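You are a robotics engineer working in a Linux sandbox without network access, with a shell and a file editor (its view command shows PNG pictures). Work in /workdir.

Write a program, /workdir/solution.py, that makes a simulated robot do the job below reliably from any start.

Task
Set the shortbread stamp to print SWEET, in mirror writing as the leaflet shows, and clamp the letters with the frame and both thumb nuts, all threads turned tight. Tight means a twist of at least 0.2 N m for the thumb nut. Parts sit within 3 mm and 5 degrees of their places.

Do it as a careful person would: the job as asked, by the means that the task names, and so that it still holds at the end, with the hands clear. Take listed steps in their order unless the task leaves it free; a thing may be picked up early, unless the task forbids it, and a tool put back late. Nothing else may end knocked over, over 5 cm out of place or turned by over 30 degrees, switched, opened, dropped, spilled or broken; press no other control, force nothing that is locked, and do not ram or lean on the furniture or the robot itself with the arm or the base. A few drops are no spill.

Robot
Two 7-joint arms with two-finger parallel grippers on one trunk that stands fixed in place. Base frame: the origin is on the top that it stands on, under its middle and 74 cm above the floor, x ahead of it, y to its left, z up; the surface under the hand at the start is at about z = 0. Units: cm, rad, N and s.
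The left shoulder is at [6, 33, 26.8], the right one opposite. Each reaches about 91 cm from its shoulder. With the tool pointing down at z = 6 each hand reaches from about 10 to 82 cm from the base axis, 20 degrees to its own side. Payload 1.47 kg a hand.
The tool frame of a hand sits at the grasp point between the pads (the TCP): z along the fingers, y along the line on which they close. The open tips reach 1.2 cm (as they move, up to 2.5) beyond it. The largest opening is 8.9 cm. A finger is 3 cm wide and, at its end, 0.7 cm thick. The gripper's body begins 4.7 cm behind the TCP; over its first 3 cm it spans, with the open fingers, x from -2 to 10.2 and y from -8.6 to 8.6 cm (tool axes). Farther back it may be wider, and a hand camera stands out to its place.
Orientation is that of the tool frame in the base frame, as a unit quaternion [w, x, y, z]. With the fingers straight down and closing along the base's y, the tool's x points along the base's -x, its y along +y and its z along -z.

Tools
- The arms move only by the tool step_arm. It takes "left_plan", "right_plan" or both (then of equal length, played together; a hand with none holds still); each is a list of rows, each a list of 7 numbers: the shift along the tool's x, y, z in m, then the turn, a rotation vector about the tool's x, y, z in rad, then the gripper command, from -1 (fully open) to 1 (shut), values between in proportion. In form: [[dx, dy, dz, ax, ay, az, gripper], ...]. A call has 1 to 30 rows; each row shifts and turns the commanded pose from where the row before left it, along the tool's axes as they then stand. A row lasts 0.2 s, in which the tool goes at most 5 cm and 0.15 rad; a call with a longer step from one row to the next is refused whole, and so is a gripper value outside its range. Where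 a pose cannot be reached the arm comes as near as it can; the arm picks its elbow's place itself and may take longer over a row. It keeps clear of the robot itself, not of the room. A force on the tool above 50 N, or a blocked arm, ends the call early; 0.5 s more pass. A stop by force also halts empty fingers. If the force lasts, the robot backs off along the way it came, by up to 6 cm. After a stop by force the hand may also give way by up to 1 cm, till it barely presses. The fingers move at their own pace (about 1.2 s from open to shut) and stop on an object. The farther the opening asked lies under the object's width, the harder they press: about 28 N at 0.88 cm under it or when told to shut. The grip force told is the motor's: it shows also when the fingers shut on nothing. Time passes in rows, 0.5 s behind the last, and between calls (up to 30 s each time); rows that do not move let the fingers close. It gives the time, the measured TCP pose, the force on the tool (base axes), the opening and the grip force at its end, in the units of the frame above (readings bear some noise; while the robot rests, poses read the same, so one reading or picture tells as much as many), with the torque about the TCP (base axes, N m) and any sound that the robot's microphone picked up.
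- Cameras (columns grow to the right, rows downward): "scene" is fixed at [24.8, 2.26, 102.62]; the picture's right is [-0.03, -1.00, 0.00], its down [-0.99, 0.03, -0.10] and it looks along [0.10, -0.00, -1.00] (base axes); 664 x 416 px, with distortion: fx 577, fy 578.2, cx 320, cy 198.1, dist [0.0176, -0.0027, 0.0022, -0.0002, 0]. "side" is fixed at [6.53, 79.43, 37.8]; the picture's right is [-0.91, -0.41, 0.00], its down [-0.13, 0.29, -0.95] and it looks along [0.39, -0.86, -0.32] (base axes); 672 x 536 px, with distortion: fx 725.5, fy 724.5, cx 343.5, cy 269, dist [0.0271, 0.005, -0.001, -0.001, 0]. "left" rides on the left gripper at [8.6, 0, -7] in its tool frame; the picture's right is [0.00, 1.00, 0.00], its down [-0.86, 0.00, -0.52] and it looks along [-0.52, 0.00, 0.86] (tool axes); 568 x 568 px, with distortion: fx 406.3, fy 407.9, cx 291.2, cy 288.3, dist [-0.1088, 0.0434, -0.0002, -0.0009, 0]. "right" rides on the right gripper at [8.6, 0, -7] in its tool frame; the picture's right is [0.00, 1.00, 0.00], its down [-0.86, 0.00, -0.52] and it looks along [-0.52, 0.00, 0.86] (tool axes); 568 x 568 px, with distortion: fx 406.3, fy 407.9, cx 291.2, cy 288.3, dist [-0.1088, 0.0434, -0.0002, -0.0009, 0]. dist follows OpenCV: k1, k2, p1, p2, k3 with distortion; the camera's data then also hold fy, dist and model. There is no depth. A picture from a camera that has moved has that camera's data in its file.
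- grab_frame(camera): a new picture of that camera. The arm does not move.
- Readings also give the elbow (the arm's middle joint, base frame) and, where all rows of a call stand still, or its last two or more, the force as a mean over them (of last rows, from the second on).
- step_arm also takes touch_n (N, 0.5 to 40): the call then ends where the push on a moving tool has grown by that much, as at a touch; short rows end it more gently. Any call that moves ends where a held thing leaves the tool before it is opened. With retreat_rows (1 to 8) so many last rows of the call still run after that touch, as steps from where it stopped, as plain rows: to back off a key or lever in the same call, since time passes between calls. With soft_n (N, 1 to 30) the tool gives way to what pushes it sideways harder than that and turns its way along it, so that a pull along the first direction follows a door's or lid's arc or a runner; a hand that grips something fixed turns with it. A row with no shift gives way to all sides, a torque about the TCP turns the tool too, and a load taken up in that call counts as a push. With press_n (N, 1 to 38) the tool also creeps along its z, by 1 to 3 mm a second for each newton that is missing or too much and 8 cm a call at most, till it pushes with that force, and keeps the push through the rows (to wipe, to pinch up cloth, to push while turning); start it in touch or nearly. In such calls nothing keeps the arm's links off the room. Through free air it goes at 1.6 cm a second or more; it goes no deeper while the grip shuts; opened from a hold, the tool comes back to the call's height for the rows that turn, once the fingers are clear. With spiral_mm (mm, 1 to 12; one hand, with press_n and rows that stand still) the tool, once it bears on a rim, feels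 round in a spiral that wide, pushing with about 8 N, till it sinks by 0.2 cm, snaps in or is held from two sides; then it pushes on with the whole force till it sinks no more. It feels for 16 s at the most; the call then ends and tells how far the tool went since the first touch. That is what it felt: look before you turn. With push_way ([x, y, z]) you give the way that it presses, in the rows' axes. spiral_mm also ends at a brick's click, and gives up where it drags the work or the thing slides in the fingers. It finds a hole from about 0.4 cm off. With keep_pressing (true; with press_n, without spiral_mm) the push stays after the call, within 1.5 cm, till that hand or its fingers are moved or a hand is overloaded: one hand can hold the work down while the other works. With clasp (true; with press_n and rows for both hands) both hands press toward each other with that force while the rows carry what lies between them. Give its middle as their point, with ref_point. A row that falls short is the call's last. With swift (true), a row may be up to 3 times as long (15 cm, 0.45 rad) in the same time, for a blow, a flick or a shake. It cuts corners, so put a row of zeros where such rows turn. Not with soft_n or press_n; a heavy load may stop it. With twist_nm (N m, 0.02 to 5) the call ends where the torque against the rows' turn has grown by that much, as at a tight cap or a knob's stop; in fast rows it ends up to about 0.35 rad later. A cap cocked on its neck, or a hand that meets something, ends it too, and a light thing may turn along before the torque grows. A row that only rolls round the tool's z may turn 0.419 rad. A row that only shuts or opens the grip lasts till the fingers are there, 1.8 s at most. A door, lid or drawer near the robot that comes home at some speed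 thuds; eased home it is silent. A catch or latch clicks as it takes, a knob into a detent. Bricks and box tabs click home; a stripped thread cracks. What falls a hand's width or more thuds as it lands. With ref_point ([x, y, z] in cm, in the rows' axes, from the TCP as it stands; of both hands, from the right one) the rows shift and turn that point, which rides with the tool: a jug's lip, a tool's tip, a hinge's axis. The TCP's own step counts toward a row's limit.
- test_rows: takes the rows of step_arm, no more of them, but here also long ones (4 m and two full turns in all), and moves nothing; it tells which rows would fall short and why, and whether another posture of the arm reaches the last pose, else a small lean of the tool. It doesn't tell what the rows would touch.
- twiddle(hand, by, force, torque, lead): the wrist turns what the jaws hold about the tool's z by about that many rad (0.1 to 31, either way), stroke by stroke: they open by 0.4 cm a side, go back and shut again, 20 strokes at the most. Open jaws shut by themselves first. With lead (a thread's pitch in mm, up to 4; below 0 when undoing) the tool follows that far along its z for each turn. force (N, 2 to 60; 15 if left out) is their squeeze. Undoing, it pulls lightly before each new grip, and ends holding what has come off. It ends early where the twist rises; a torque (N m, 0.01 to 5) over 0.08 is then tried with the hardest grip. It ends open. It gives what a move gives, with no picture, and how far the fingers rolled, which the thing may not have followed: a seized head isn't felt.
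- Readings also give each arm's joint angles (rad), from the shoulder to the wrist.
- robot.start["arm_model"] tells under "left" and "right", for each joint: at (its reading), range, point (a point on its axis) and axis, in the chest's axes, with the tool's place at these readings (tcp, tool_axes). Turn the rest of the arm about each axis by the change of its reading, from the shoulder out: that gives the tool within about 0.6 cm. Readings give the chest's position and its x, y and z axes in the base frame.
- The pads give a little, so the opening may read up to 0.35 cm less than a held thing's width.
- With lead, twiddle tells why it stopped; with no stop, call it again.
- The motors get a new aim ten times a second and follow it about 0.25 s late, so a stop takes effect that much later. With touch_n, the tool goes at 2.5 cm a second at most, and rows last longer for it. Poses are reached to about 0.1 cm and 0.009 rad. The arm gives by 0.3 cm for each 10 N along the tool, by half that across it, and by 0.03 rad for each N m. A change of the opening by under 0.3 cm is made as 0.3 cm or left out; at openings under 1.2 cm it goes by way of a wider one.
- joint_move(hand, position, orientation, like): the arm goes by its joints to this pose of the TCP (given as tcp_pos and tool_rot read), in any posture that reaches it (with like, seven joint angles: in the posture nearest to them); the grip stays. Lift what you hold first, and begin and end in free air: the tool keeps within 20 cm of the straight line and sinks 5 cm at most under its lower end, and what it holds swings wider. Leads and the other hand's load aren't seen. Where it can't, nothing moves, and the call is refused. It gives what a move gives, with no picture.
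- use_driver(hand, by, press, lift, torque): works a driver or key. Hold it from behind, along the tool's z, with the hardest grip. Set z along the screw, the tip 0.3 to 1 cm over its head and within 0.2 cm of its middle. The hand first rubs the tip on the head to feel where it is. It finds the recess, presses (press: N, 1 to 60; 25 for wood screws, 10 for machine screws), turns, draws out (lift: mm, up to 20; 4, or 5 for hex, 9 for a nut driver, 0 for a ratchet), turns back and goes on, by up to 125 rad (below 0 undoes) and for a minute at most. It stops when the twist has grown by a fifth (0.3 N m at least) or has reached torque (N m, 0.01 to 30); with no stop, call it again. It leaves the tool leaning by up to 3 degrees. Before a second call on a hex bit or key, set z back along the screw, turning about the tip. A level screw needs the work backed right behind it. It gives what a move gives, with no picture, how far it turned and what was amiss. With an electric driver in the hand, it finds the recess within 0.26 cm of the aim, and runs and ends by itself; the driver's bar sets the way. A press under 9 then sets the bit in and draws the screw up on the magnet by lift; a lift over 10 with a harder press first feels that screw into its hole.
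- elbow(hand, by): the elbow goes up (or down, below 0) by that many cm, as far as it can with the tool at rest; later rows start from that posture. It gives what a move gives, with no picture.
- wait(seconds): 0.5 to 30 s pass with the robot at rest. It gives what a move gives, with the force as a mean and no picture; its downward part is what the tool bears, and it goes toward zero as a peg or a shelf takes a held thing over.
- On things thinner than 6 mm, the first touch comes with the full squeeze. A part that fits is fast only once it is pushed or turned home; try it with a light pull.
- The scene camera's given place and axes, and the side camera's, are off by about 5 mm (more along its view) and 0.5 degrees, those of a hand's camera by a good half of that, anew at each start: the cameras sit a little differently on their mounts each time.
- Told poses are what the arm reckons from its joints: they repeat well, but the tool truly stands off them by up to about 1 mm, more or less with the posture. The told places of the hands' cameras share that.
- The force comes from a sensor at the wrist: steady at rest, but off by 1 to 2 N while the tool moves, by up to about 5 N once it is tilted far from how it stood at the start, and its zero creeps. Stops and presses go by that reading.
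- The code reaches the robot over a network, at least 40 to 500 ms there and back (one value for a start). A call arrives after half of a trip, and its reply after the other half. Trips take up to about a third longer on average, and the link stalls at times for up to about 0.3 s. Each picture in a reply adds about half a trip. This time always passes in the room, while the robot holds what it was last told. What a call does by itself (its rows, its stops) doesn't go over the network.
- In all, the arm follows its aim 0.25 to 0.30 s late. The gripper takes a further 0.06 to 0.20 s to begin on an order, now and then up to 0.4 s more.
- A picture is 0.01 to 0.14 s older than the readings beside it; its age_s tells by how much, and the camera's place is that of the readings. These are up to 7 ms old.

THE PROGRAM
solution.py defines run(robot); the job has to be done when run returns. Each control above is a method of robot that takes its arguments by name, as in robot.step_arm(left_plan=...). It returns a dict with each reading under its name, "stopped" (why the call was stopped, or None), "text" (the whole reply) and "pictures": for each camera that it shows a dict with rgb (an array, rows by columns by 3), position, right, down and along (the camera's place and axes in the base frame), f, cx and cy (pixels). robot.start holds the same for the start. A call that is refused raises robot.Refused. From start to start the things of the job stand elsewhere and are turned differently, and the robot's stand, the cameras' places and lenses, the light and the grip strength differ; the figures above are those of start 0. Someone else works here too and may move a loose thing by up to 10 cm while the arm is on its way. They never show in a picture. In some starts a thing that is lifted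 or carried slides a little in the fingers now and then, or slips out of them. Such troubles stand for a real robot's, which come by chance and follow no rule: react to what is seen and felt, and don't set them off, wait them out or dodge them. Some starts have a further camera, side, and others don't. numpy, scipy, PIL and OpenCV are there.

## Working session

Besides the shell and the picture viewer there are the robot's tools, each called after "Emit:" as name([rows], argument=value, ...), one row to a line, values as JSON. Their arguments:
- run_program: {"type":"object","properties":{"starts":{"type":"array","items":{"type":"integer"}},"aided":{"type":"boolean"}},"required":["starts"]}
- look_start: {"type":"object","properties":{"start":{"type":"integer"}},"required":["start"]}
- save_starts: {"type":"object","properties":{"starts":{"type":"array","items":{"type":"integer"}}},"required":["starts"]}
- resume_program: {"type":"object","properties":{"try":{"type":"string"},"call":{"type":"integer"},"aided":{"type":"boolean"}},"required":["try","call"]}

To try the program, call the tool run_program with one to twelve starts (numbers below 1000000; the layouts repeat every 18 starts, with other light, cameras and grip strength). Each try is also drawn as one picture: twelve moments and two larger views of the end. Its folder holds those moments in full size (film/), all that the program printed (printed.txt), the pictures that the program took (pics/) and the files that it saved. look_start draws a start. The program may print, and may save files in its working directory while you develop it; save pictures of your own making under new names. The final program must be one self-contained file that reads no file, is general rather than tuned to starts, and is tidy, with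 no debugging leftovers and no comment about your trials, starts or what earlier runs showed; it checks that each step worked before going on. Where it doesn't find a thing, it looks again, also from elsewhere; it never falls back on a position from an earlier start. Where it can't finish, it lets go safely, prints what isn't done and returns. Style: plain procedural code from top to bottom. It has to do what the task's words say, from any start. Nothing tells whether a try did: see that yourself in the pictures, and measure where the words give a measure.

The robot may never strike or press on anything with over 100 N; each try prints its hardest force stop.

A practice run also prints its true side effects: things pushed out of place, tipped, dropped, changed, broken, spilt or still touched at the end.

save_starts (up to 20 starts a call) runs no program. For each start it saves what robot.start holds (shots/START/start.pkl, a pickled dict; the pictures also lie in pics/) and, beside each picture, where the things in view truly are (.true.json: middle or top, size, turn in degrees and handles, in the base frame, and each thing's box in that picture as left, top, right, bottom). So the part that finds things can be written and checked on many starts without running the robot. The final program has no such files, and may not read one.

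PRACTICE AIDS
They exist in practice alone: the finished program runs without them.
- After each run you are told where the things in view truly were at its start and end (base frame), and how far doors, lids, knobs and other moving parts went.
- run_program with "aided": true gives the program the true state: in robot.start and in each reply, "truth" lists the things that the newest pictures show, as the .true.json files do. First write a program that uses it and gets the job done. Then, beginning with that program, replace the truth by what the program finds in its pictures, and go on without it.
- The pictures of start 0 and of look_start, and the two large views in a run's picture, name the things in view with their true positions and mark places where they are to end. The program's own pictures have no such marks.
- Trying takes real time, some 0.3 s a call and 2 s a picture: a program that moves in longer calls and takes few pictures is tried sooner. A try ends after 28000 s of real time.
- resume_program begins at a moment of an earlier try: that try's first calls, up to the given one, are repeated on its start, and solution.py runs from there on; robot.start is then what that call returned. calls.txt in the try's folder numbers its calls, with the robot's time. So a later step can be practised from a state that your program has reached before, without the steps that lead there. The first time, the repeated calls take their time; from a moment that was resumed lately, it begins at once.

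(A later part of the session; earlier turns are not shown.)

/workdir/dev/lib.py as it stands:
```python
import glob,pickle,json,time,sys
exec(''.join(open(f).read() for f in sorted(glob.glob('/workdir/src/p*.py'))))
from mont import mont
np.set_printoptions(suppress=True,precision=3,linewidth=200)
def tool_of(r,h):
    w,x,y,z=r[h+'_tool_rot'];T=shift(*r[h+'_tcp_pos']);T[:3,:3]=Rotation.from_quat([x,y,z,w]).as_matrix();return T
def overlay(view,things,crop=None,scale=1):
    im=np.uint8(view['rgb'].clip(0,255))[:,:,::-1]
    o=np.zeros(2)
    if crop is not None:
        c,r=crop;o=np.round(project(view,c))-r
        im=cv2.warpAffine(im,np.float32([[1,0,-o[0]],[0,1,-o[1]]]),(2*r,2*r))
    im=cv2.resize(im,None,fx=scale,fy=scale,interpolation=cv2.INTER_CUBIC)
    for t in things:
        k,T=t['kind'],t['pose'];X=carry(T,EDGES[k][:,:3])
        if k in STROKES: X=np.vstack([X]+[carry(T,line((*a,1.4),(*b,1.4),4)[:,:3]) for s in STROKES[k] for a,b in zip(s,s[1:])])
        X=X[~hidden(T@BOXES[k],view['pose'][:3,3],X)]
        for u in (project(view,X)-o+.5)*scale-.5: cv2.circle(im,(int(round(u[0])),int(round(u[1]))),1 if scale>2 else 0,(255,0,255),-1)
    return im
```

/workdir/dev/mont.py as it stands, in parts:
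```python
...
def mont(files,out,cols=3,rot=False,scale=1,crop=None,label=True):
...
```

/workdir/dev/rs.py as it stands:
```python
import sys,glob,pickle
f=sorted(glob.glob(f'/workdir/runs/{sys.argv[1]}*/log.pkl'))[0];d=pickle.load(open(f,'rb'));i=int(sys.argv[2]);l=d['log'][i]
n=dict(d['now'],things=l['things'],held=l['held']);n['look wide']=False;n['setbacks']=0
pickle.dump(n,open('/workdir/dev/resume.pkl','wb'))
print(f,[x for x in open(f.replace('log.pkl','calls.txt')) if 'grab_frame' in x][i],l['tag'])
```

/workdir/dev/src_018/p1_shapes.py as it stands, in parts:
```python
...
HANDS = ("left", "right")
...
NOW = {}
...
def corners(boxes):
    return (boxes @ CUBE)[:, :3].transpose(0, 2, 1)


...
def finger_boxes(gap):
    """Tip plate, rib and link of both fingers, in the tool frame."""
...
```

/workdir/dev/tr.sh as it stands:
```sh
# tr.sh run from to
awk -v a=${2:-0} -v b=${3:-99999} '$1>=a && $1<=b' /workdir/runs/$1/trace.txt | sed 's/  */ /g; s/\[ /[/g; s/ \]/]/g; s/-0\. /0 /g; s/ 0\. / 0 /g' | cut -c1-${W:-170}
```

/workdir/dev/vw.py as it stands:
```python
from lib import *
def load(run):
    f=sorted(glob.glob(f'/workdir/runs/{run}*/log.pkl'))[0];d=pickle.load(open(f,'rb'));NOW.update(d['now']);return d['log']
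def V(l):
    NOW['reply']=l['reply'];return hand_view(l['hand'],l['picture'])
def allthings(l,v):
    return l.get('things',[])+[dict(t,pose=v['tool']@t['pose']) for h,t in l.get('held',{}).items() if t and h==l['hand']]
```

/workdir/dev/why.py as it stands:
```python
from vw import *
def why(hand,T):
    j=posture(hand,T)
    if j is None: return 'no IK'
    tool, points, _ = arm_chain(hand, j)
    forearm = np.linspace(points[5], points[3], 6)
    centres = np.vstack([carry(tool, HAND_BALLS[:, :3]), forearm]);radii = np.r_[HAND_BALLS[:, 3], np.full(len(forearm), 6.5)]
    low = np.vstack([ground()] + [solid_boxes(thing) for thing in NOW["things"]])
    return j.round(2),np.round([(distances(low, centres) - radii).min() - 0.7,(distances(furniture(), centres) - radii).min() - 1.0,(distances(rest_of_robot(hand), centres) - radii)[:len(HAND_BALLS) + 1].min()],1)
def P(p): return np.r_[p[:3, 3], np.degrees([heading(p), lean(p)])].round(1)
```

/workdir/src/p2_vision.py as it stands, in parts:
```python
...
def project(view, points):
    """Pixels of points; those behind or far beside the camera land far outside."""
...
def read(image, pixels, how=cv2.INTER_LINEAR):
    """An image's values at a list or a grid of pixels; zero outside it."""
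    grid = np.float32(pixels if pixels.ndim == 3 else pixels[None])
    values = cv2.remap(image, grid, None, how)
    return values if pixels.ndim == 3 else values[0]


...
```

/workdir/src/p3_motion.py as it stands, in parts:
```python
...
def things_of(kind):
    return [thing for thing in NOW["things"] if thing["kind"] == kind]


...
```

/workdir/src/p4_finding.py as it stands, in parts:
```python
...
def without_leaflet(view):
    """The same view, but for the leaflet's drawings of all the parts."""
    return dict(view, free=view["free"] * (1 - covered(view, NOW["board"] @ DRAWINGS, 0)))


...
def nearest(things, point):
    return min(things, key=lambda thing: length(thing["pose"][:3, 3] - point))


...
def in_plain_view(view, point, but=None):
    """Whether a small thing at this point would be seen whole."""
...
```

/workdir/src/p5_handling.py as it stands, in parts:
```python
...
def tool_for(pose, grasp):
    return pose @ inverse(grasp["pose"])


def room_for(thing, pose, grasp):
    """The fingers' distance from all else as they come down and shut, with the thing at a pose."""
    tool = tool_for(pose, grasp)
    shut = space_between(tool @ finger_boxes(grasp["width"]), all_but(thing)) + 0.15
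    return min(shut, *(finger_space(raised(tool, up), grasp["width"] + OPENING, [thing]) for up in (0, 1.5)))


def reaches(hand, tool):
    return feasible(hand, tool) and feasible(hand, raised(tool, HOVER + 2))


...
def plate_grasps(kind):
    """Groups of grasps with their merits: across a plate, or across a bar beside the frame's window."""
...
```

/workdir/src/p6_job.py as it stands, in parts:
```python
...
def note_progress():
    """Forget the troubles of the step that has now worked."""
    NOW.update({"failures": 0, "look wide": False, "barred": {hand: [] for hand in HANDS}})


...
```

Emit:
run_program(starts=[550,554,566,0,1,3,4,5,7,13,16,17], aided=true)

```text
start 550: the program ran to its end; ended at 1262 s after 538 calls; force stops 0; side effects: none; picture: runs/022_start550/film.png
truly, at the start (base frame, cm): stamp block middle [39.9, 14.7, 2.8], turned -9.0 degrees; red letter tile middle [48.6, 26.9, 2.2], turned -150.0 degrees; blue letter tile middle [45.2, 46.3, 2.2], turned 14.0 degrees; yellow letter tile middle [30.4, 28.7, 1.4], turned 57.0 degrees; yellow letter tile middle [34.1, 21.1, 0.8], turned 176.0 degrees; green letter tile middle [38.6, 54.7, 1.4], turned 2.0 degrees; letter frame middle [49.5, -1.5, 2.3], turned -90.0 degrees; thumb nut middle [42.4, -4.6, 1.4], turned 116.0 degrees; thumb nut middle [37.3, 4.7, 1.4], turned -110.0 degrees; stamp leaflet middle [62.9, 20.0, 13.3], turned -90.0 degrees; teal work board middle [45.3, 20.0, 1.0], turned -90.0 degrees; orange letter tile middle [40.8, 49.0, 2.2], turned -90.0 degrees; purple letter tile middle [49.3, 43.5, 2.2], turned 0.0 degrees
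truly, at the end (base frame, cm): stamp block middle [42.2, 17.9, 2.8], turned -90.0 degrees; red letter tile middle [42.2, 13.9, 3.8], turned -90.0 degrees; blue letter tile middle [42.2, 15.9, 3.8], turned -90.0 degrees; yellow letter tile middle [30.4, 28.7, 1.4], turned 57.0 degrees; yellow letter tile middle [32.1, 19.0, 0.8], turned 136.0 degrees; green letter tile middle [38.6, 54.7, 1.4], turned 2.0 degrees; letter frame middle [49.5, -1.5, 2.3], turned -90.0 degrees; thumb nut middle [42.4, -4.6, 1.4], turned 116.0 degrees; thumb nut middle [37.3, 4.7, 1.4], turned -110.0 degrees; teal work board middle [45.3, 20.0, 1.0], turned -90.0 degrees; stamp leaflet middle [62.9, 20.0, 13.3], turned -90.0 degrees; purple letter tile middle [49.3, 43.5, 2.2], turned 0.0 degrees; orange letter tile middle [40.8, 49.0, 2.2], turned -90.0 degrees
Looking again: dev drop S.
Looking again: dev drop S.
Looking again: dev drop E.
Looking again: the E tile has moved.
Looking again: the E tile has moved.
Looking again: the E tile has moved.
Looking again: the E tile has moved.
Looking again: the E tile has moved.
Looking again: the E tile has moved.
dev: enough

start 554: the program ran to its end; ended at 3178 s after 1198 calls; force stops 0; side effects: none; picture: runs/022_start554/film.png
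truly, at the start (base frame, cm): stamp block middle [30.8, 18.4, 2.5], turned -85.0 degrees; red letter tile middle [27.5, 39.1, 1.4], turned -140.0 degrees; blue letter tile middle [41.0, 50.6, 2.2], turned -132.0 degrees; yellow letter tile middle [27.4, 43.8, 1.4], turned -126.0 degrees; yellow letter tile middle [28.7, 41.4, 0.8], turned 174.0 degrees; green letter tile middle [38.7, 24.1, 2.2], turned -126.0 degrees; letter frame middle [44.5, -1.5, 2.3], turned -90.0 degrees; thumb nut middle [37.9, 13.6, 1.4], turned 129.0 degrees; thumb nut middle [39.4, 5.4, 1.4], turned -172.0 degrees; stamp leaflet middle [57.9, 20.0, 13.3], turned -90.0 degrees; teal work board middle [40.3, 20.0, 1.0], turned -90.0 degrees
truly, at the end (base frame, cm): stamp block middle [28.5, 7.8, 2.0], turned -90.0 degrees; red letter tile middle [28.5, 3.9, 3.0], turned 90.0 degrees; blue letter tile middle [28.5, 5.9, 3.0], turned -90.0 degrees; yellow letter tile middle [28.4, 9.8, 3.0], turned -90.0 degrees; yellow letter tile middle [28.5, 7.8, 3.0], turned -89.0 degrees; green letter tile middle [28.4, 11.7, 3.0], turned -90.0 degrees; letter frame middle [28.5, 7.8, 2.7], turned -89.0 degrees; thumb nut middle [28.4, 15.6, 3.4], turned 119.0 degrees; thumb nut middle [28.5, 0.0, 3.5], turned -157.0 degrees; orange letter tile middle [35.8, 49.0, 2.2], turned -90.0 degrees; purple letter tile middle [44.3, 43.5, 2.2], turned 0.0 degrees; teal work board middle [40.3, 20.0, 1.0], turned -90.0 degrees
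Looking again: the S tile slipped out of the fingers.
Looking again: dev drop E.
Looking again: the E tile slipped out of the fingers.
Looking again: dev drop E.
Looking again: dev drop frame.
Looking again: the frame slipped out of the fingers.
Looking again: the frame slipped out of the fingers.
Looking again: the nut slipped out of the fingers.
Looking again: dev drop nut.
Looking again: dev drop nut.
The stamp is set to print SWEET; the frame is on and both nuts are tight.

start 566: the program ran to its end; ended at 2536 s after 1063 calls; force stops 0; side effects: none; picture: runs/022_start566/film.png
truly, at the start (base frame, cm): stamp block middle [36.2, 11.2, 2.7], turned 5.0 degrees; red letter tile middle [34.2, 24.9, 1.4], turned -124.0 degrees; blue letter tile middle [34.2, 47.2, 1.4], turned -113.0 degrees; yellow letter tile middle [49.9, 49.2, 2.2], turned 5.0 degrees; yellow letter tile middle [41.1, 21.8, 2.2], turned -160.0 degrees; green letter tile middle [32.3, 30.6, 1.4], turned -160.0 degrees; letter frame middle [49.5, -1.5, 2.3], turned -90.0 degrees; thumb nut middle [45.8, 19.7, 1.4], turned -40.0 degrees; thumb nut middle [43.2, -11.7, 1.4], turned -166.0 degrees; purple letter tile middle [49.3, 43.5, 2.2], turned 0.0 degrees; orange letter tile middle [40.8, 49.0, 2.2], turned -90.0 degrees; stamp leaflet middle [62.9, 20.0, 13.3], turned -90.0 degrees; teal work board middle [45.3, 20.0, 1.0], turned -90.0 degrees
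truly, at the end (base frame, cm): stamp block middle [46.1, 17.6, 2.8], turned 90.0 degrees; red letter tile middle [46.1, 13.7, 3.8], turned 90.0 degrees; blue letter tile middle [46.1, 15.7, 3.8], turned -90.0 degrees; yellow letter tile middle [46.0, 19.6, 3.8], turned -89.0 degrees; yellow letter tile middle [46.1, 17.6, 3.8], turned -90.0 degrees; green letter tile middle [46.0, 21.5, 3.8], turned -90.0 degrees; letter frame middle [46.0, 17.6, 3.4], turned -90.0 degrees; thumb nut middle [46.1, 9.8, 4.2], turned 93.0 degrees; thumb nut middle [46.0, 25.4, 4.2], turned -142.0 degrees; orange letter tile middle [40.8, 49.0, 2.2], turned -90.0 degrees; purple letter tile middle [49.3, 43.5, 2.2], turned 0.0 degrees
Looking again: dev drop S.
Looking again: dev drop E.
Looking again: the E tile has moved.
Looking again: the E tile slipped out of the fingers.
Looking again: dev drop frame.
Looking again: the fingers cannot get at the frame.
Looking again: dev drop nut.
Looking again: dev drop nut.
Looking again: the nut has moved.
The stamp is set to print SWEET; the frame is on and both nuts are tight.

start 0: the program ran to its end; ended at 1696 s after 765 calls; force stops 0; side effects: none; picture: runs/022_start0/film.png
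truly, at the start (base frame, cm): stamp block middle [47.1, -1.6, 2.8], turned -97.0 degrees; red letter tile middle [32.5, 11.2, 1.4], turned -153.0 degrees; blue letter tile middle [45.6, 14.6, 2.2], turned -26.0 degrees; yellow letter tile middle [42.7, 34.6, 1.4], turned 113.0 degrees; yellow letter tile middle [38.6, 22.3, 2.2], turned -153.0 degrees; green letter tile middle [35.1, 11.6, 0.8], turned -12.0 degrees; letter frame middle [50.0, -22.4, 2.3], turned -90.0 degrees; thumb nut middle [42.0, -22.8, 1.4], turned 29.0 degrees; thumb nut middle [35.9, -30.9, 0.6], turned -123.0 degrees; purple letter tile middle [49.7, 22.6, 2.2], turned 0.0 degrees; orange letter tile middle [41.2, 28.1, 2.2], turned -90.0 degrees; stamp leaflet middle [63.4, -0.9, 13.3], turned -90.0 degrees; teal work board middle [45.7, -0.9, 1.0], turned -90.0 degrees
truly, at the end (base frame, cm): stamp block middle [47.0, -1.6, 2.8], turned -97.0 degrees; red letter tile middle [46.6, -5.5, 3.8], turned 83.0 degrees; blue letter tile middle [46.8, -3.6, 3.8], turned -97.0 degrees; yellow letter tile middle [47.3, 0.3, 3.8], turned -98.0 degrees; yellow letter tile middle [47.1, -1.7, 3.8], turned -97.0 degrees; green letter tile middle [47.6, 2.2, 3.8], turned -98.0 degrees; letter frame middle [47.0, -1.6, 3.4], turned -98.0 degrees; thumb nut middle [46.0, -9.4, 4.2], turned 134.0 degrees; thumb nut middle [48.0, 6.1, 4.2], turned 72.0 degrees; orange letter tile middle [41.2, 28.1, 2.2], turned -90.0 degrees
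Looking again: dev drop frame.
Looking again: dev drop frame.
Looking again: dev drop nut.
Looking again: dev drop nut.
The stamp is set to print SWEET; the frame is on and both nuts are tight.

start 1: the program ran to its end; ended at 2555 s after 1141 calls; force stops 0; side effects: none; picture: runs/022_start1/film.png
truly, at the start (base frame, cm): stamp block middle [39.7, 13.3, 2.8], turned 74.0 degrees; red letter tile middle [50.4, 51.3, 2.2], turned 115.0 degrees; blue letter tile middle [32.9, 38.0, 1.4], turned -158.0 degrees; yellow letter tile middle [31.1, 22.5, 1.4], turned 31.0 degrees; yellow letter tile middle [39.4, 45.5, 2.2], turned 120.0 degrees; green letter tile middle [40.9, 60.7, 1.4], turned -83.0 degrees; letter frame middle [49.5, -1.5, 2.3], turned -90.0 degrees; thumb nut middle [48.6, 16.1, 1.4], turned 20.0 degrees; thumb nut middle [42.1, -0.5, 1.4], turned 143.0 degrees; purple letter tile middle [49.3, 43.5, 2.2], turned 0.0 degrees; orange letter tile middle [40.8, 49.0, 2.2], turned -90.0 degrees; stamp leaflet middle [62.9, 20.0, 13.3], turned -90.0 degrees; teal work board middle [45.3, 20.0, 1.0], turned -90.0 degrees
truly, at the end (base frame, cm): stamp block middle [42.4, 12.0, 2.8], turned 85.0 degrees; red letter tile middle [42.0, 8.1, 3.8], turned 85.0 degrees; blue letter tile middle [42.2, 10.0, 3.8], turned -94.0 degrees; yellow letter tile middle [42.4, 11.9, 3.8], turned -95.0 degrees; yellow letter tile middle [42.6, 13.9, 3.8], turned -95.0 degrees; green letter tile middle [42.8, 15.9, 3.8], turned -95.0 degrees; letter frame middle [42.4, 12.0, 3.4], turned 85.0 degrees; thumb nut middle [43.1, 19.7, 4.2], turned 1.0 degrees; thumb nut middle [41.7, 4.2, 4.2], turned -73.0 degrees; orange letter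 tile middle [40.8, 49.0, 2.2], turned -90.0 degrees; purple letter tile middle [49.3, 43.5, 2.2], turned 0.0 degrees
Looking again: dev drop E.
Looking again: dev drop T.
Looking again: dev drop T.
Looking again: dev drop frame.
Looking again: no frame is to be seen.
Looking again: the fingers cannot get at the frame.
Looking again: the fingers did not shut on the frame as they should.
Looking again: dev drop nut.
Looking again: the fingers cannot get at the nut.
Looking again: the nut has moved.
Looking again: dev drop nut.
The stamp is set to print SWEET; the frame is on and both nuts are tight.

start 3: the program ran to its end; ended at 904 s after 415 calls; force stops 0; side effects: none; picture: runs/022_start3/film.png
truly, at the start (base frame, cm): stamp block middle [36.7, 7.4, 2.7], turned -41.0 degrees; red letter tile middle [41.8, 18.3, 2.2], turned 11.0 degrees; blue letter tile middle [39.0, 47.9, 1.4], turned -118.0 degrees; yellow letter tile middle [48.9, 56.3, 1.4], turned 13.0 degrees; yellow letter tile middle [32.0, 39.3, 1.4], turned -72.0 degrees; green letter tile middle [32.9, 33.6, 1.4], turned -40.0 degrees; letter frame middle [49.6, -8.5, 2.3], turned -91.0 degrees; thumb nut middle [49.0, 12.7, 1.4], turned -135.0 degrees; thumb nut middle [36.1, -15.6, 1.0], turned -172.0 degrees; orange letter tile middle [41.5, 42.1, 2.2], turned -91.0 degrees; purple letter tile middle [49.9, 36.5, 2.2], turned -1.0 degrees; stamp leaflet middle [63.2, 12.8, 13.3], turned -91.0 degrees; teal work board middle [45.6, 13.0, 1.0], turned -91.0 degrees
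truly, at the end (base frame, cm): stamp block middle [40.4, 3.0, 2.8], turned 89.0 degrees; red letter tile middle [40.3, -0.9, 3.8], turned 89.0 degrees; blue letter tile middle [40.4, 1.1, 3.8], turned -91.0 degrees; yellow letter tile middle [48.9, 56.3, 1.4], turned 13.0 degrees; yellow letter tile middle [41.9, 16.3, 1.6], turned -150.0 degrees; green letter tile middle [32.9, 33.6, 1.4], turned -40.0 degrees; letter frame middle [49.6, -8.5, 2.3], turned -91.0 degrees; thumb nut middle [49.0, 12.7, 1.4], turned -135.0 degrees; thumb nut middle [36.1, -15.6, 1.0], turned -172.0 degrees; teal work board middle [45.6, 13.1, 1.0], turned -91.0 degrees; stamp leaflet middle [63.2, 12.8, 13.3], turned -91.0 degrees; purple letter tile middle [49.9, 36.5, 2.2], turned -1.0 degrees; orange letter tile middle [41.5, 42.1, 2.2], turned -91.0 degrees
Looking again: dev drop E.
Looking again: the E tile has moved.
Looking again: the E tile has moved.
Looking again: the E tile has moved.
Looking again: the E tile has moved.
Looking again: the E tile has moved.
Looking again: the E tile has moved.
dev: enough

start 4: the program ran to its end; ended at 1694 s after 677 calls; force stops 0; side effects: none; picture: runs/022_start4/film.png
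truly, at the start (base frame, cm): stamp block middle [42.5, 19.5, 2.8], turned -90.0 degrees; red letter tile middle [32.0, 35.9, 1.4], turned -100.0 degrees; blue letter tile middle [45.1, 47.9, 2.2], turned -54.0 degrees; yellow letter tile middle [33.7, 31.5, 1.4], turned -81.0 degrees; yellow letter tile middle [35.7, 24.6, 1.4], turned 99.0 degrees; green letter tile middle [48.2, 34.0, 2.2], turned -23.0 degrees; letter frame middle [49.6, -2.1, 2.3], turned -90.0 degrees; thumb nut middle [40.4, -11.8, 1.4], turned 159.0 degrees; thumb nut middle [48.6, 10.8, 1.4], turned -142.0 degrees; orange letter tile middle [41.1, 48.5, 2.2], turned -90.0 degrees; purple letter tile middle [49.6, 42.9, 2.2], turned 0.0 degrees; stamp leaflet middle [63.1, 19.4, 13.3], turned -90.0 degrees; teal work board middle [45.5, 19.4, 1.0], turned -90.0 degrees
truly, at the end (base frame, cm): stamp block middle [42.5, 19.4, 2.8], turned -90.0 degrees; red letter tile middle [42.5, 15.6, 3.8], turned -91.0 degrees; blue letter tile middle [42.5, 17.5, 3.8], turned -91.0 degrees; yellow letter tile middle [42.5, 21.4, 3.8], turned -90.0 degrees; yellow letter tile middle [42.5, 19.5, 3.8], turned -90.0 degrees; green letter tile middle [42.5, 23.4, 3.8], turned -90.0 degrees; letter frame middle [42.5, 19.4, 3.4], turned 90.0 degrees; thumb nut middle [42.5, 27.2, 4.2], turned -143.0 degrees; thumb nut middle [42.5, 11.6, 4.2], turned -146.0 degrees; orange letter tile middle [41.2, 48.5, 2.2], turned -90.0 degrees; purple letter tile middle [49.6, 42.9, 2.2], turned 0.0 degrees
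Looking again: dev drop W.
Looking again: dev drop frame.
Looking again: dev drop frame.
The stamp is set to print SWEET; the frame is on and both nuts are tight.

start 5: the program ran to its end; ended at 1479 s after 712 calls; force stops 0; side effects: none; picture: runs/022_start5/film.png
truly, at the start (base frame, cm): stamp block middle [42.0, 16.9, 2.8], turned 28.0 degrees; red letter tile middle [45.0, 37.1, 2.2], turned 171.0 degrees; blue letter tile middle [47.8, 52.2, 2.2], turned -52.0 degrees; yellow letter tile middle [47.8, 27.6, 2.2], turned 6.0 degrees; yellow letter tile middle [38.2, 44.3, 2.2], turned 165.0 degrees; green letter tile middle [32.5, 31.9, 1.4], turned 48.0 degrees; letter frame middle [49.5, -1.5, 2.3], turned -90.0 degrees; thumb nut middle [42.6, -4.6, 1.4], turned 16.0 degrees; thumb nut middle [37.4, -14.6, 0.6], turned 116.0 degrees; teal work board middle [45.3, 20.0, 1.0], turned -90.0 degrees; stamp leaflet middle [62.9, 20.0, 13.3], turned -90.0 degrees; orange letter tile middle [40.8, 49.0, 2.2], turned -90.0 degrees; purple letter tile middle [49.3, 43.5, 2.2], turned 0.0 degrees
truly, at the end (base frame, cm): stamp block middle [40.3, 15.9, 2.8], turned 90.0 degrees; red letter tile middle [40.3, 12.1, 3.8], turned 90.0 degrees; blue letter tile middle [40.3, 14.0, 3.8], turned -90.0 degrees; yellow letter tile middle [52.8, 32.5, 2.2], turned 12.0 degrees; yellow letter tile middle [40.3, 15.9, 3.8], turned -90.0 degrees; green letter tile middle [32.5, 31.9, 1.4], turned 48.0 degrees; letter frame middle [49.5, -1.5, 2.3], turned -90.0 degrees; thumb nut middle [42.6, -4.6, 1.4], turned 16.0 degrees; thumb nut middle [37.4, -14.6, 0.6], turned 116.0 degrees; orange letter tile middle [40.8, 49.0, 2.2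], turned -90.0 degrees; teal work board middle [45.3, 20.0, 1.0], turned -90.0 degrees; stamp leaflet middle [62.9, 20.0, 13.3], turned -90.0 degrees; purple letter tile middle [49.3, 43.5, 2.2], turned 0.0 degrees
Looking again: dev drop E.
Looking again: dev drop E.
Looking again: no E tile is to be seen.
Looking again: no E tile is to be seen.
Looking again: no E tile is to be seen.
Looking again: no E tile is to be seen.
Looking again: the fingers cannot get at the E tile.
Looking again: no E tile is to be seen.
Looking again: no E tile is to be seen.
dev: enough

start 7: the program ran to its end; ended at 2602 s after 1127 calls; force stops 0; side effects: none; picture: runs/022_start7/film.png
truly, at the start (base frame, cm): stamp block middle [36.0, 15.3, 2.7], turned 27.0 degrees; red letter tile middle [30.5, 39.9, 1.4], turned 174.0 degrees; blue letter tile middle [52.7, 43.2, 2.2], turned -105.0 degrees; yellow letter tile middle [35.9, 50.7, 1.4], turned 2.0 degrees; yellow letter tile middle [47.8, 49.7, 1.4], turned 170.0 degrees; green letter tile middle [30.0, 29.3, 1.4], turned -166.0 degrees; letter frame middle [49.5, -6.5, 2.3], turned -90.0 degrees; thumb nut middle [44.4, -7.0, 1.4], turned -80.0 degrees; thumb nut middle [49.5, 11.8, 1.4], turned 137.0 degrees; orange letter tile middle [40.8, 44.0, 2.2], turned -90.0 degrees; purple letter tile middle [49.3, 38.5, 2.2], turned 0.0 degrees; teal work board middle [45.3, 15.0, 1.0], turned -90.0 degrees; stamp leaflet middle [62.9, 15.0, 13.3], turned -90.0 degrees
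truly, at the end (base frame, cm): stamp block middle [40.6, 10.9, 2.8], turned 89.0 degrees; red letter tile middle [40.5, 7.0, 3.8], turned 89.0 degrees; blue letter tile middle [40.5, 9.0, 3.8], turned -91.0 degrees; yellow letter tile middle [40.6, 12.9, 3.8], turned -91.0 degrees; yellow letter tile middle [40.6, 10.9, 3.8], turned -91.0 degrees; green letter tile middle [40.6, 14.8, 3.8], turned -91.0 degrees; letter frame middle [40.6, 11.0, 3.4], turned -91.0 degrees; thumb nut middle [40.5, 3.1, 4.2], turned -38.0 degrees; thumb nut middle [40.7, 18.7, 4.2], turned 44.0 degrees; orange letter tile middle [40.8, 44.0, 2.2], turned -90.0 degrees; purple letter tile middle [49.3, 38.5, 2.2], turned 0.0 degrees
Looking again: dev drop block.
Looking again: dev drop W.
Looking again: dev drop W.
Looking again: dev drop E.
Looking again: dev drop frame.
Looking again: no frame is to be seen.
Looking again: dev drop nut.
Looking again: dev drop nut.
Looking again: the fingers cannot get at the nut.
Looking again: the fingers cannot get at the nut.
The stamp is set to print SWEET; the frame is on and both nuts are tight.

start 13: the program ran to its end; ended at 2123 s after 1005 calls; force stops 0; side effects: none; picture: runs/022_start13/film.png
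truly, at the start (base frame, cm): stamp block middle [40.0, 11.2, 2.8], turned -172.0 degrees; red letter tile middle [36.2, 34.0, 1.4], turned 13.0 degrees; blue letter tile middle [36.2, 48.4, 1.4], turned 155.0 degrees; yellow letter tile middle [35.8, 26.8, 0.8], turned 10.0 degrees; yellow letter tile middle [30.5, 19.0, 1.4], turned -111.0 degrees; green letter tile middle [49.6, 54.2, 1.4], turned 58.0 degrees; letter frame middle [49.8, -7.3, 2.3], turned -90.0 degrees; thumb nut middle [44.7, -8.4, 1.4], turned -109.0 degrees; thumb nut middle [40.9, -0.1, 1.4], turned 100.0 degrees; stamp leaflet middle [63.2, 14.2, 13.3], turned -90.0 degrees; teal work board middle [45.6, 14.3, 1.0], turned -90.0 degrees; orange letter tile middle [41.1, 43.3, 2.2], turned -90.0 degrees; purple letter tile middle [49.6, 37.7, 2.2], turned 0.0 degrees
truly, at the end (base frame, cm): stamp block middle [44.5, 16.3, 2.8], turned -90.0 degrees; red letter tile middle [44.5, 12.5, 3.8], turned 91.0 degrees; blue letter tile middle [44.5, 14.4, 3.8], turned -89.0 degrees; yellow letter tile middle [44.4, 18.2, 3.8], turned -90.0 degrees; yellow letter tile middle [44.5, 16.3, 3.8], turned -89.0 degrees; green letter tile middle [44.4, 20.3, 3.8], turned -90.0 degrees; letter frame middle [44.4, 16.4, 3.4], turned 91.0 degrees; thumb nut middle [44.4, 24.1, 4.2], turned -69.0 degrees; thumb nut middle [44.5, 8.5, 4.2], turned -124.0 degrees; orange letter tile middle [41.1, 43.3, 2.2], turned -90.0 degrees; purple letter tile middle [49.6, 37.8, 2.2], turned 0.0 degrees
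Looking again: dev drop block.
Looking again: dev drop W.
Looking again: dev drop W.
Looking again: dev drop E.
Looking again: dev drop frame.
Looking again: dev drop frame.
Looking again: dev drop nut.
Looking again: dev drop nut.
Looking again: the nut slipped out of the fingers.
The stamp is set to print SWEET; the frame is on and both nuts are tight.

start 16: the program ran to its end; ended at 2357 s after 982 calls; force stops 0; side effects: none; picture: runs/022_start16/film.png
truly, at the start (base frame, cm): stamp block middle [42.3, 10.0, 2.8], turned -90.0 degrees; red letter tile middle [31.6, 16.8, 1.4], turned -51.0 degrees; blue letter tile middle [47.7, 14.1, 2.2], turned 169.0 degrees; yellow letter tile middle [35.8, 34.1, 1.4], turned -68.0 degrees; yellow letter tile middle [37.9, 44.4, 1.4], turned -172.0 degrees; green letter tile middle [32.1, 21.6, 1.4], turned -7.0 degrees; letter frame middle [49.5, -11.5, 2.3], turned -90.0 degrees; thumb nut middle [47.6, 0.7, 1.4], turned -97.0 degrees; thumb nut middle [43.3, -11.7, 1.4], turned -88.0 degrees; purple letter tile middle [49.3, 33.5, 2.2], turned 0.0 degrees; orange letter tile middle [40.8, 39.0, 2.2], turned -90.0 degrees; stamp leaflet middle [62.9, 10.0, 13.3], turned -90.0 degrees; teal work board middle [45.3, 10.0, 1.0], turned -90.0 degrees
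truly, at the end (base frame, cm): stamp block middle [42.3, 9.8, 2.8], turned -90.0 degrees; red letter tile middle [42.2, 5.9, 3.8], turned 90.0 degrees; blue letter tile middle [42.3, 7.8, 3.8], turned -90.0 degrees; yellow letter tile middle [42.3, 9.8, 3.8], turned -90.0 degrees; yellow letter tile middle [42.3, 11.7, 3.8], turned -90.0 degrees; green letter tile middle [42.3, 13.7, 3.8], turned -90.0 degrees; letter frame middle [42.3, 9.8, 3.4], turned -90.0 degrees; thumb nut middle [42.3, 2.0, 4.2], turned 60.0 degrees; thumb nut middle [42.3, 17.6, 4.2], turned -62.0 degrees; orange letter tile middle [40.8, 39.0, 2.2], turned -90.0 degrees; purple letter tile middle [49.3, 33.5, 2.2], turned 0.0 degrees
Looking again: dev drop S.
Looking again: dev drop S.
Looking again: dev drop E.
Looking again: dev drop frame.
Looking again: the frame hid the block.
Looking again: dev drop nut.
Looking again: dev drop nut.
The stamp is set to print SWEET; the frame is on and both nuts are tight.

start 17: the program ran to its end; ended at 2265 s after 929 calls; force stops 0; side effects: none; picture: runs/022_start17/film.png
truly, at the start (base frame, cm): stamp block middle [38.9, -19.8, 2.8], turned 22.0 degrees; red letter tile middle [50.4, -5.1, 2.2], turned -108.0 degrees; blue letter tile middle [45.9, -6.3, 2.2], turned 153.0 degrees; yellow letter tile middle [41.6, 14.9, 1.4], turned 172.0 degrees; yellow letter tile middle [46.0, -1.4, 2.2], turned 153.0 degrees; green letter tile middle [51.3, 10.2, 2.2], turned 169.0 degrees; letter frame middle [49.5, -41.5, 2.3], turned -90.0 degrees; thumb nut middle [36.0, -41.0, 0.9], turned 109.0 degrees; thumb nut middle [40.8, -53.9, 1.0], turned 17.0 degrees; purple letter tile middle [49.3, 3.5, 2.2],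 turned 0.0 degrees; orange letter tile middle [40.8, 9.0, 2.2], turned -90.0 degrees; teal work board middle [45.3, -20.0, 1.0], turned -90.0 degrees; stamp leaflet middle [62.9, -20.0, 13.3], turned -90.0 degrees
truly, at the end (base frame, cm): stamp block middle [27.2, -7.8, 2.0], turned 90.0 degrees; red letter tile middle [27.2, -3.9, 3.0], turned -91.0 degrees; blue letter tile middle [27.2, -5.9, 3.0], turned 90.0 degrees; yellow letter tile middle [27.2, -9.8, 3.0], turned 90.0 degrees; yellow letter tile middle [27.1, -7.8, 3.0], turned 90.0 degrees; green letter tile middle [27.2, -11.7, 3.0], turned 90.0 degrees; letter frame middle [37.2, -24.1, 1.1], turned -90.0 degrees; thumb nut middle [36.0, -41.0, 0.9], turned 109.0 degrees; thumb nut middle [40.8, -53.9, 1.0], turned 16.0 degrees; teal work board middle [45.3, -20.0, 1.0], turned -90.0 degrees; stamp leaflet middle [62.9, -20.0, 13.3], turned -90.0 degrees; purple letter tile middle [49.3, 3.5, 2.2], turned 0.0 degrees; orange letter tile middle [40.8, 9.0, 2.2], turned -90.0 degrees
Looking again: dev drop block.
Looking again: dev drop S.
Looking again: dev drop W.
Looking again: no W tile is to be seen.
Looking again: dev drop E.
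Looking again: dev drop frame.
Looking again: no frame is to be seen.
Looking again: the fingers cannot get at the frame.
Looking again: the fingers cannot get at the frame.
Looking again: the fingers cannot get at the frame.
Looking again: the fingers cannot get at the frame.
Looking again: the fingers cannot get at the frame.
dev: enough
```

```bash
cd /workdir/dev; for r in 550 3; do W=150 sh tr.sh 022_start$r | grep -v survey | tail -9; done; cat > t37.py <<'E'
from why import *
ims=[]
for run in ('022_start550','022_start3/'):
    log=load(run.rstrip('/')) if run[-1]!='/' else None
    if log is None:
        d=pickle.load(open('/workdir/runs/'+run+'log.pkl','rb'));NOW.update(d['now']);log=d['log']
    i=[k for k,l in enumerate(log) if l['tag'].endswith('sight')][-1]
    l=log[i];v=V(l);t=nearest([t for t in l['things'] if t['kind']=='E'],v['tool'][:3,3])
    print(i,P(t['pose']),t.get('misfit'),[(x['centre'],x['yaw'],x['tilt']) for x in l['truth'] if 'yellow' in x['name']])
    for k in (i-2,i-1,i):
        ims.append(overlay(V(log[k]),[t],(t['pose'][:3,3],60),3))
mont(ims,'m1.png',3)
E
python t37.py
```

```text
1048.3 find #96 E [32.1 19. 0.8 134.6 90.] 0.03 True 
1061.7 SETBACK relay/take/sight the E tile has moved
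1137.9 inspect_plate #104 block [42.16 17.93 3.17 -90.07 0.]
1151.9 find #106 E [32.1 19. 0.8 134.3 90.] 0.03 True 
1166.5 SETBACK relay/take/sight the E tile has moved
1239.3 inspect_plate #114 block [42.09 17.87 3.18 -90.08 0.]
1245.8 find #116 E [32.1 19. 0.8 134.1 90.] 0.03 True 
1261.2 SETBACK relay/take/sight the E tile has moved
1261.2 real 1606 cpu 239
697.8 find #76 E [41.9 16.3 1.6 147.1 90.] 0.02 True 
712.0 SETBACK relay/take/sight the E tile has moved
781.4 inspect_plate #84 block [40.36 2.95 3.16 -90.65 0.]
798.4 find #88 E [41.8 16.3 1.6 -32.9 90.] 0.02 True 
811.6 SETBACK relay/take/sight the E tile has moved
871.5 inspect_plate #96 block [40.37 2.94 3.16 -90.64 0.]
889.8 find #100 E [41.9 16.3 1.6 146.9 90.] 0.02 True 
904.0 SETBACK relay/take/sight the E tile has moved
904.0 real 1254 cpu 203
117 [ 32.1  19.    0.8 134.1  90. ] 0.027427943942943102 [([30.4, 28.7, 1.4], 57.0, 0), ([32.1, 19.0, 0.8], 136.0, 90)]
101 [ 41.9  16.3   1.6 146.9  90. ] 0.020864450669299744 [([48.9, 56.3, 1.4], 13.0, 0), ([41.9, 16.3, 1.6], -150.0, 90)]
```

View /workdir/dev/m1.png

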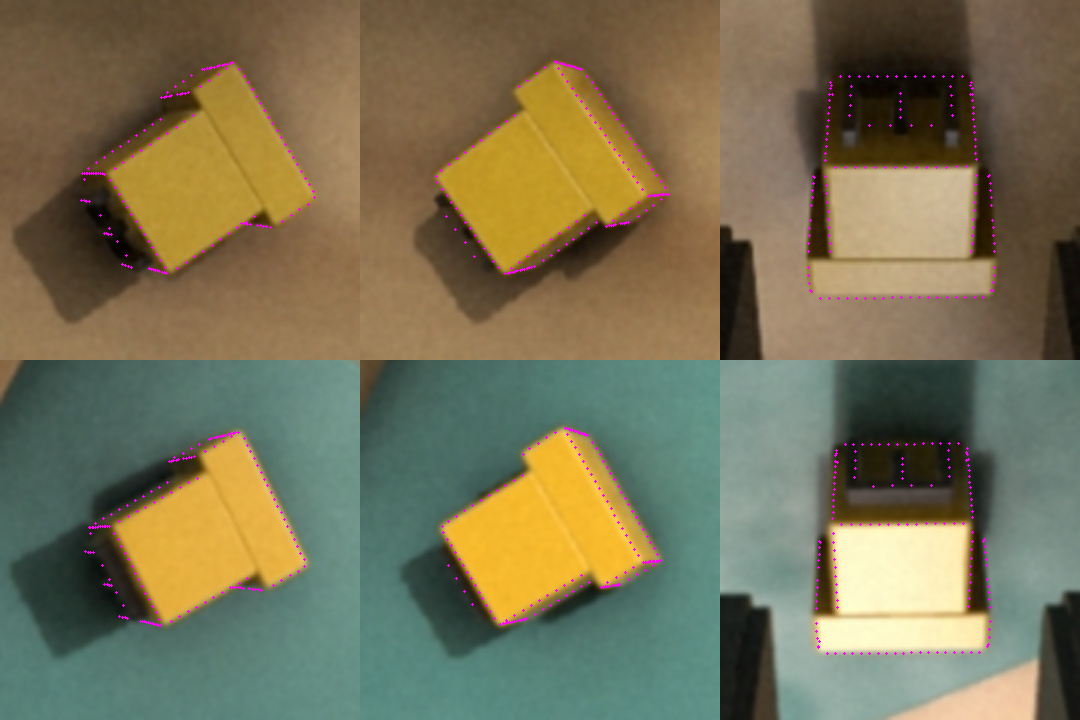

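```bash
cd /workdir/dev; sed -i "s#f=sorted(glob.glob(f'/workdir/runs/{run}\*/log.pkl'))\[0\]#f=min(glob.glob(f'/workdir/runs/{run}*/log.pkl'),key=len)#" vw.py rs.py; W=130 sh tr.sh 022_start5 420 | grep -v -E 'track|check_hold|inspect_plate' | tail -22; echo; W=130 sh tr.sh 022_start17 1300 | grep -v -E 'track|check_hold' | head -16;  cat > t37.py <<'E'
from why import *
log=load('022_start5')
for i,l in enumerate(log):
    if i>45 and l['tag']!='survey': print(i,l['tag'],l['hand'],(np.array(l['picture']['position'])+19*np.array(l['picture']['along'])).round(0),end='; ')
print([(t['kind'],P(t['pose']),round(t.get('misfit',0),2)) for t in log[-1]['things'] if 'seat' not in t])
print([t for t in log[-1]['truth'] if 'yellow' in t['name']])
log=load('022_start17')
print([t for t in log[-1]['truth'] if 'frame' in t['name']])
E
python t37.py | cut -c1-1500
```

```text
561.3 REFUSED joint_move it found no way there; nothing moved
580.5 put_down left [31.33 15.89 1.4 -29.93 0.]
597.6 find #54 E [31.2 15.6 1.4 150.1 0.] 0.07 True 
610.1 sight #55 [0.06 0.06 0 0 0 0.39]
617.8 take left E gap 1.79 26.6 [-0.8 0 2.38] q7 0.084
631.6 feel_in True [0. 0 -0.04 0.09 -0.26 0.21]
641.9 find #58 E [40.3 16. 3.8 -89.5 4.] 0.15 False [-0.01 0.05 0.05]
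672.7 SETBACK find no E tile is to be seen
743.8 survey #77 block [40.4 16.1 3.1 -90.1 0.] 0.00; frame [49.4 -1.7 2.4 -89.9 0.] 0.00; T [32.4 32. 1.4 47.3 0.] 0.09; L [49.3 
796.5 SETBACK find no E tile is to be seen
878.1 survey #98 block [40.4 16.1 3.1 -90.1 0.] 0.00; frame [49.6 -1.4 2.4 -89.9 0.] 0.00; T [32.6 32. 1.4 47.9 0.] 0.06; L [49.4 
933.4 SETBACK find no E tile is to be seen
1029.8 survey #119 block [40.4 16. 3.2 -90.1 0.] 0.00; frame [49.6 -1.4 2.4 -89.9 0.] 0.00; T [32.6 32. 1.4 48. 0.] 0.06; L [49.4 
1075.3 SETBACK find no E tile is to be seen
1155.2 survey #140 block [40.3 16. 3.1 -90.1 0.] 0.00; frame [49.5 -1.7 2.4 -89.9 0.] 0.00; T [32.4 32. 1.4 49.1 0.] 0.07; L [49.3
1195.4 find #144 E [52.8 32.5 2. 96.1 121.4] 0.10 False 
1195.4 SETBACK relay the fingers cannot get at the E tile
1298.1 survey #159 block [40.4 16. 3.1 -90.1 0.] 0.00; frame [49.3 -1.6 2.5 -89.9 0.] 0.00; T [32.5 31.9 1.4 50.7 0.] 0.08; L [49.
1345.4 SETBACK find no E tile is to be seen
1425.2 survey #180 block [40.3 16. 3.2 -90.1 0.] 0.00; frame [49.6 -1.4 2.4 -89.9 0.] 0.00; T [32.6 32. 1.4 48.5 0.] 0.07; L [49.4
1478.6 SETBACK find no E tile is to be seen
1478.6 real 1959 cpu 333

1320.9 sight #112 [-0.15 0.03 -0.02 0 0. -0.]
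1330.7 take right frame gap 4.41 26.3 [2. 0 1.72] q7 -1.81
1337.8 SETBACK insert/line_up dev drop frame
1374.7 survey #117 block [40.5 -20. 3.2 -82.1 0.] 0.00; L [49.2 3.6 2.2 -1.1 0.] 0.06; A [40.7 9. 2.2 -91. 0.] 0.13; nut [36.1 -41
1395.2 inspect_plate #119 block [40.58 -19.96 3.17 -82.03 0.]
1395.2 SETBACK find no frame is to be seen
1506.0 survey #134 block [40.5 -19.9 3.2 -82.1 0.] 0.00; frame [37.5 -24.4 2.4 -79.3 55.] 0.00; A [40.8 9.2 2.2 -89.2 0.] 0.10; L 
1533.9 inspect_plate #136 frame [37.55 -24.43 2.53 -79.35 54.65]
1555.0 sight #137 [-0.15 0.03 -0.01 0 0 0.06]
1566.0 SETBACK lay_block/relay the fingers cannot get at the frame
1664.8 survey #152 block [43.3 -19.9 3.3 -97.7 0.] 0.00; frame [37.1 -24.2 1.4 -90.4 21.5] 0.00; L [49.3 3.6 2.2 -1.1 0.] 0.06; A 
1696.5 inspect_plate #154 block [43.34 -19.85 3.25 -97.59 0.]
1706.2 inspect_plate #156 frame [37.11 -24.18 1.22 -90.29 21.72]
1706.2 find #156 frame [37.1 -24.2 1.2 -90.3 21.7] 0.00 None 
1727.8 sight #157 [-0.15 0 0 0 0 0.07]
1738.9 SETBACK relay the fingers cannot get at the frame
46 find/inspect left [47. 20.  5.]; 47 relay/take/sight left [40. 20.  1.]; 48 relay/put_down left [34. 21.  2.]; 49 find/inspect left [36. 11.  2.]; 50 find/inspect left [32. 22.  2.]; 51 relay/take/sight left [33. 19. -2.]; 52 relay/put_down left [34. 21.  3.]; 53 find/inspect left [36. 11.  2.]; 54 find/inspect left [32. 22.  2.]; 55 take/sight left [31. 16. -2.]; 56 insert/line_up left [40. 16. -0.]; 57 find/inspect left [37. 10.  4.]; 58 find/inspect left [47. 18.  4.]; 59 find/inspect right [ 42. -11.   2.]; 60 find/inspect right [48. -1.  2.]; 61 find/inspect right [ 37. -21.   2.]; 62 find/inspect right [ 43. -10.   2.]; 78 lay_block/inspect_plate left [45. 12. 11.]; 79 lay_block/inspect_plate left [41. 22. 11.]; 80 find/inspect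 right [ 45. -10.   2.]; 81 find/inspect right [45.  2.  2.]; 82 find/inspect right [ 40. -21.   1.]; 83 find/inspect right [40. -9.  1.]; 99 lay_block/inspect_plate left [44. 12. 11.]; 100 lay_block/inspect_plate left [41. 21. 11.]; 101 find/inspect right [ 45. -11.   2.]; 102 find/inspect right [46.  1.  2.]; 103 find/inspect right [ 40. -20.   2.]; 104 find/inspect right [41. -8.  2.]; 120 lay_block/inspect_plate left [44. 11. 11.]; 121 lay_block/inspect_plate left [42. 21. 11.]; 122 find/inspect right [ 44. -11.   2.]; 123 find/inspect right [47.  1.  2.]; 124 find/inspect right [ 38. -21.   1.]; 125 find/inspect right [ 41. -10.   1.]; 141 lay_block/inspect_plate left [45. 13. 11.]; 142 lay_block/inspect_plate left [40. 22. 11.]; 143 find/
[{'name': 'yellow letter tile', 'centre': [52.8, 32.5, 2.2], 'size': [1.6, 2.4, 2.8], 'yaw': 12.0, 'tilt': 136, 'foot_top_z': [0.7, 3.8]}, {'name': 'yellow letter tile', 'centre': [40.3, 15.9, 3.8], 'size': [1.6, 2.4, 2.8], 'yaw': -90.0, 'tilt': 0, 'foot_top_z': [2.4, 5.2]}]
[{'name': 'letter frame', 'centre': [37.2, -24.1, 1.1], 'size': [19.0, 4.4, 0.5], 'yaw': -90.0, 'tilt': 21, 'foot_top_z': [0.0, 2.1]}]
```

```bash
cd /workdir/dev; cat > t37.py <<'E'
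from why import *
log=load('022_start5');ims=[];c=np.array([52.8,32.5,2.2])
for i in list(range(63,78))+[143,144]:
    l=log[i];v=V(l);u=project(v,c)
    if (u>20).all() and (u<540).all() and read(v['free'],u[None])[0]>.9:
        NOW['things']=l['things'];NOW['held']=l['held'];w=without_leaflet(v);print(i,in_plain_view(w,c))
        v['rgb']=v['rgb']*(.6+.4*w['free'][...,None])
        ims.append(overlay(v,[],(c,60),2.5))
log=load('022_start17')
for i in (156,157):
    l=log[i];v=V(l);NOW['things']=log[157]['things'];f=things_of('frame')[0];ims.append(cv2.resize(overlay(v,[f]),(300,300)))
note_progress();NOW['held']=dict.fromkeys(HANDS)
for g in plate_grasps('frame'):
    for m,x in g:
        if abs(x['pose'][0,3])<.1: T=tool_for(f['pose'],x);print(x['pose'][:3,3],round(room_for(f,f['pose'],x),2),corners(T@finger_boxes(x['width']+1))[...,2].min().round(2),[reaches(h,T) for h in HANDS])
mont(ims,'m1.png',4)
E
python t37.py | cut -c1-1500
```

```text
63 True
64 True
65 False
66 False
68 False
143 False
144 True
[0.    0.    1.573] -1.0 -0.65 [False, False]
[0.    0.    2.013] -1.0 -0.24 [False, False]
[0.    0.    1.573] -1.0 -0.65 [np.False_, False]
[0.    0.    2.013] -1.0 -0.24 [np.False_, False]
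[0.    1.6   1.722] -1.0 -0.79 [False, False]
[0.    1.6   2.162] -1.0 -0.38 [False, False]
[0.    1.6   1.722] -1.0 0.4 [np.False_, False]
[0.    1.6   2.162] -1.0 0.81 [np.False_, False]
[ 0.    -1.6    1.722] -1.0 0.4 [False, False]
[ 0.    -1.6    2.162] -1.0 0.81 [False, False]
[ 0.    -1.6    1.722] -1.0 -0.79 [np.False_, False]
[ 0.    -1.6    2.162] -1.0 -0.38 [np.False_, False]
```

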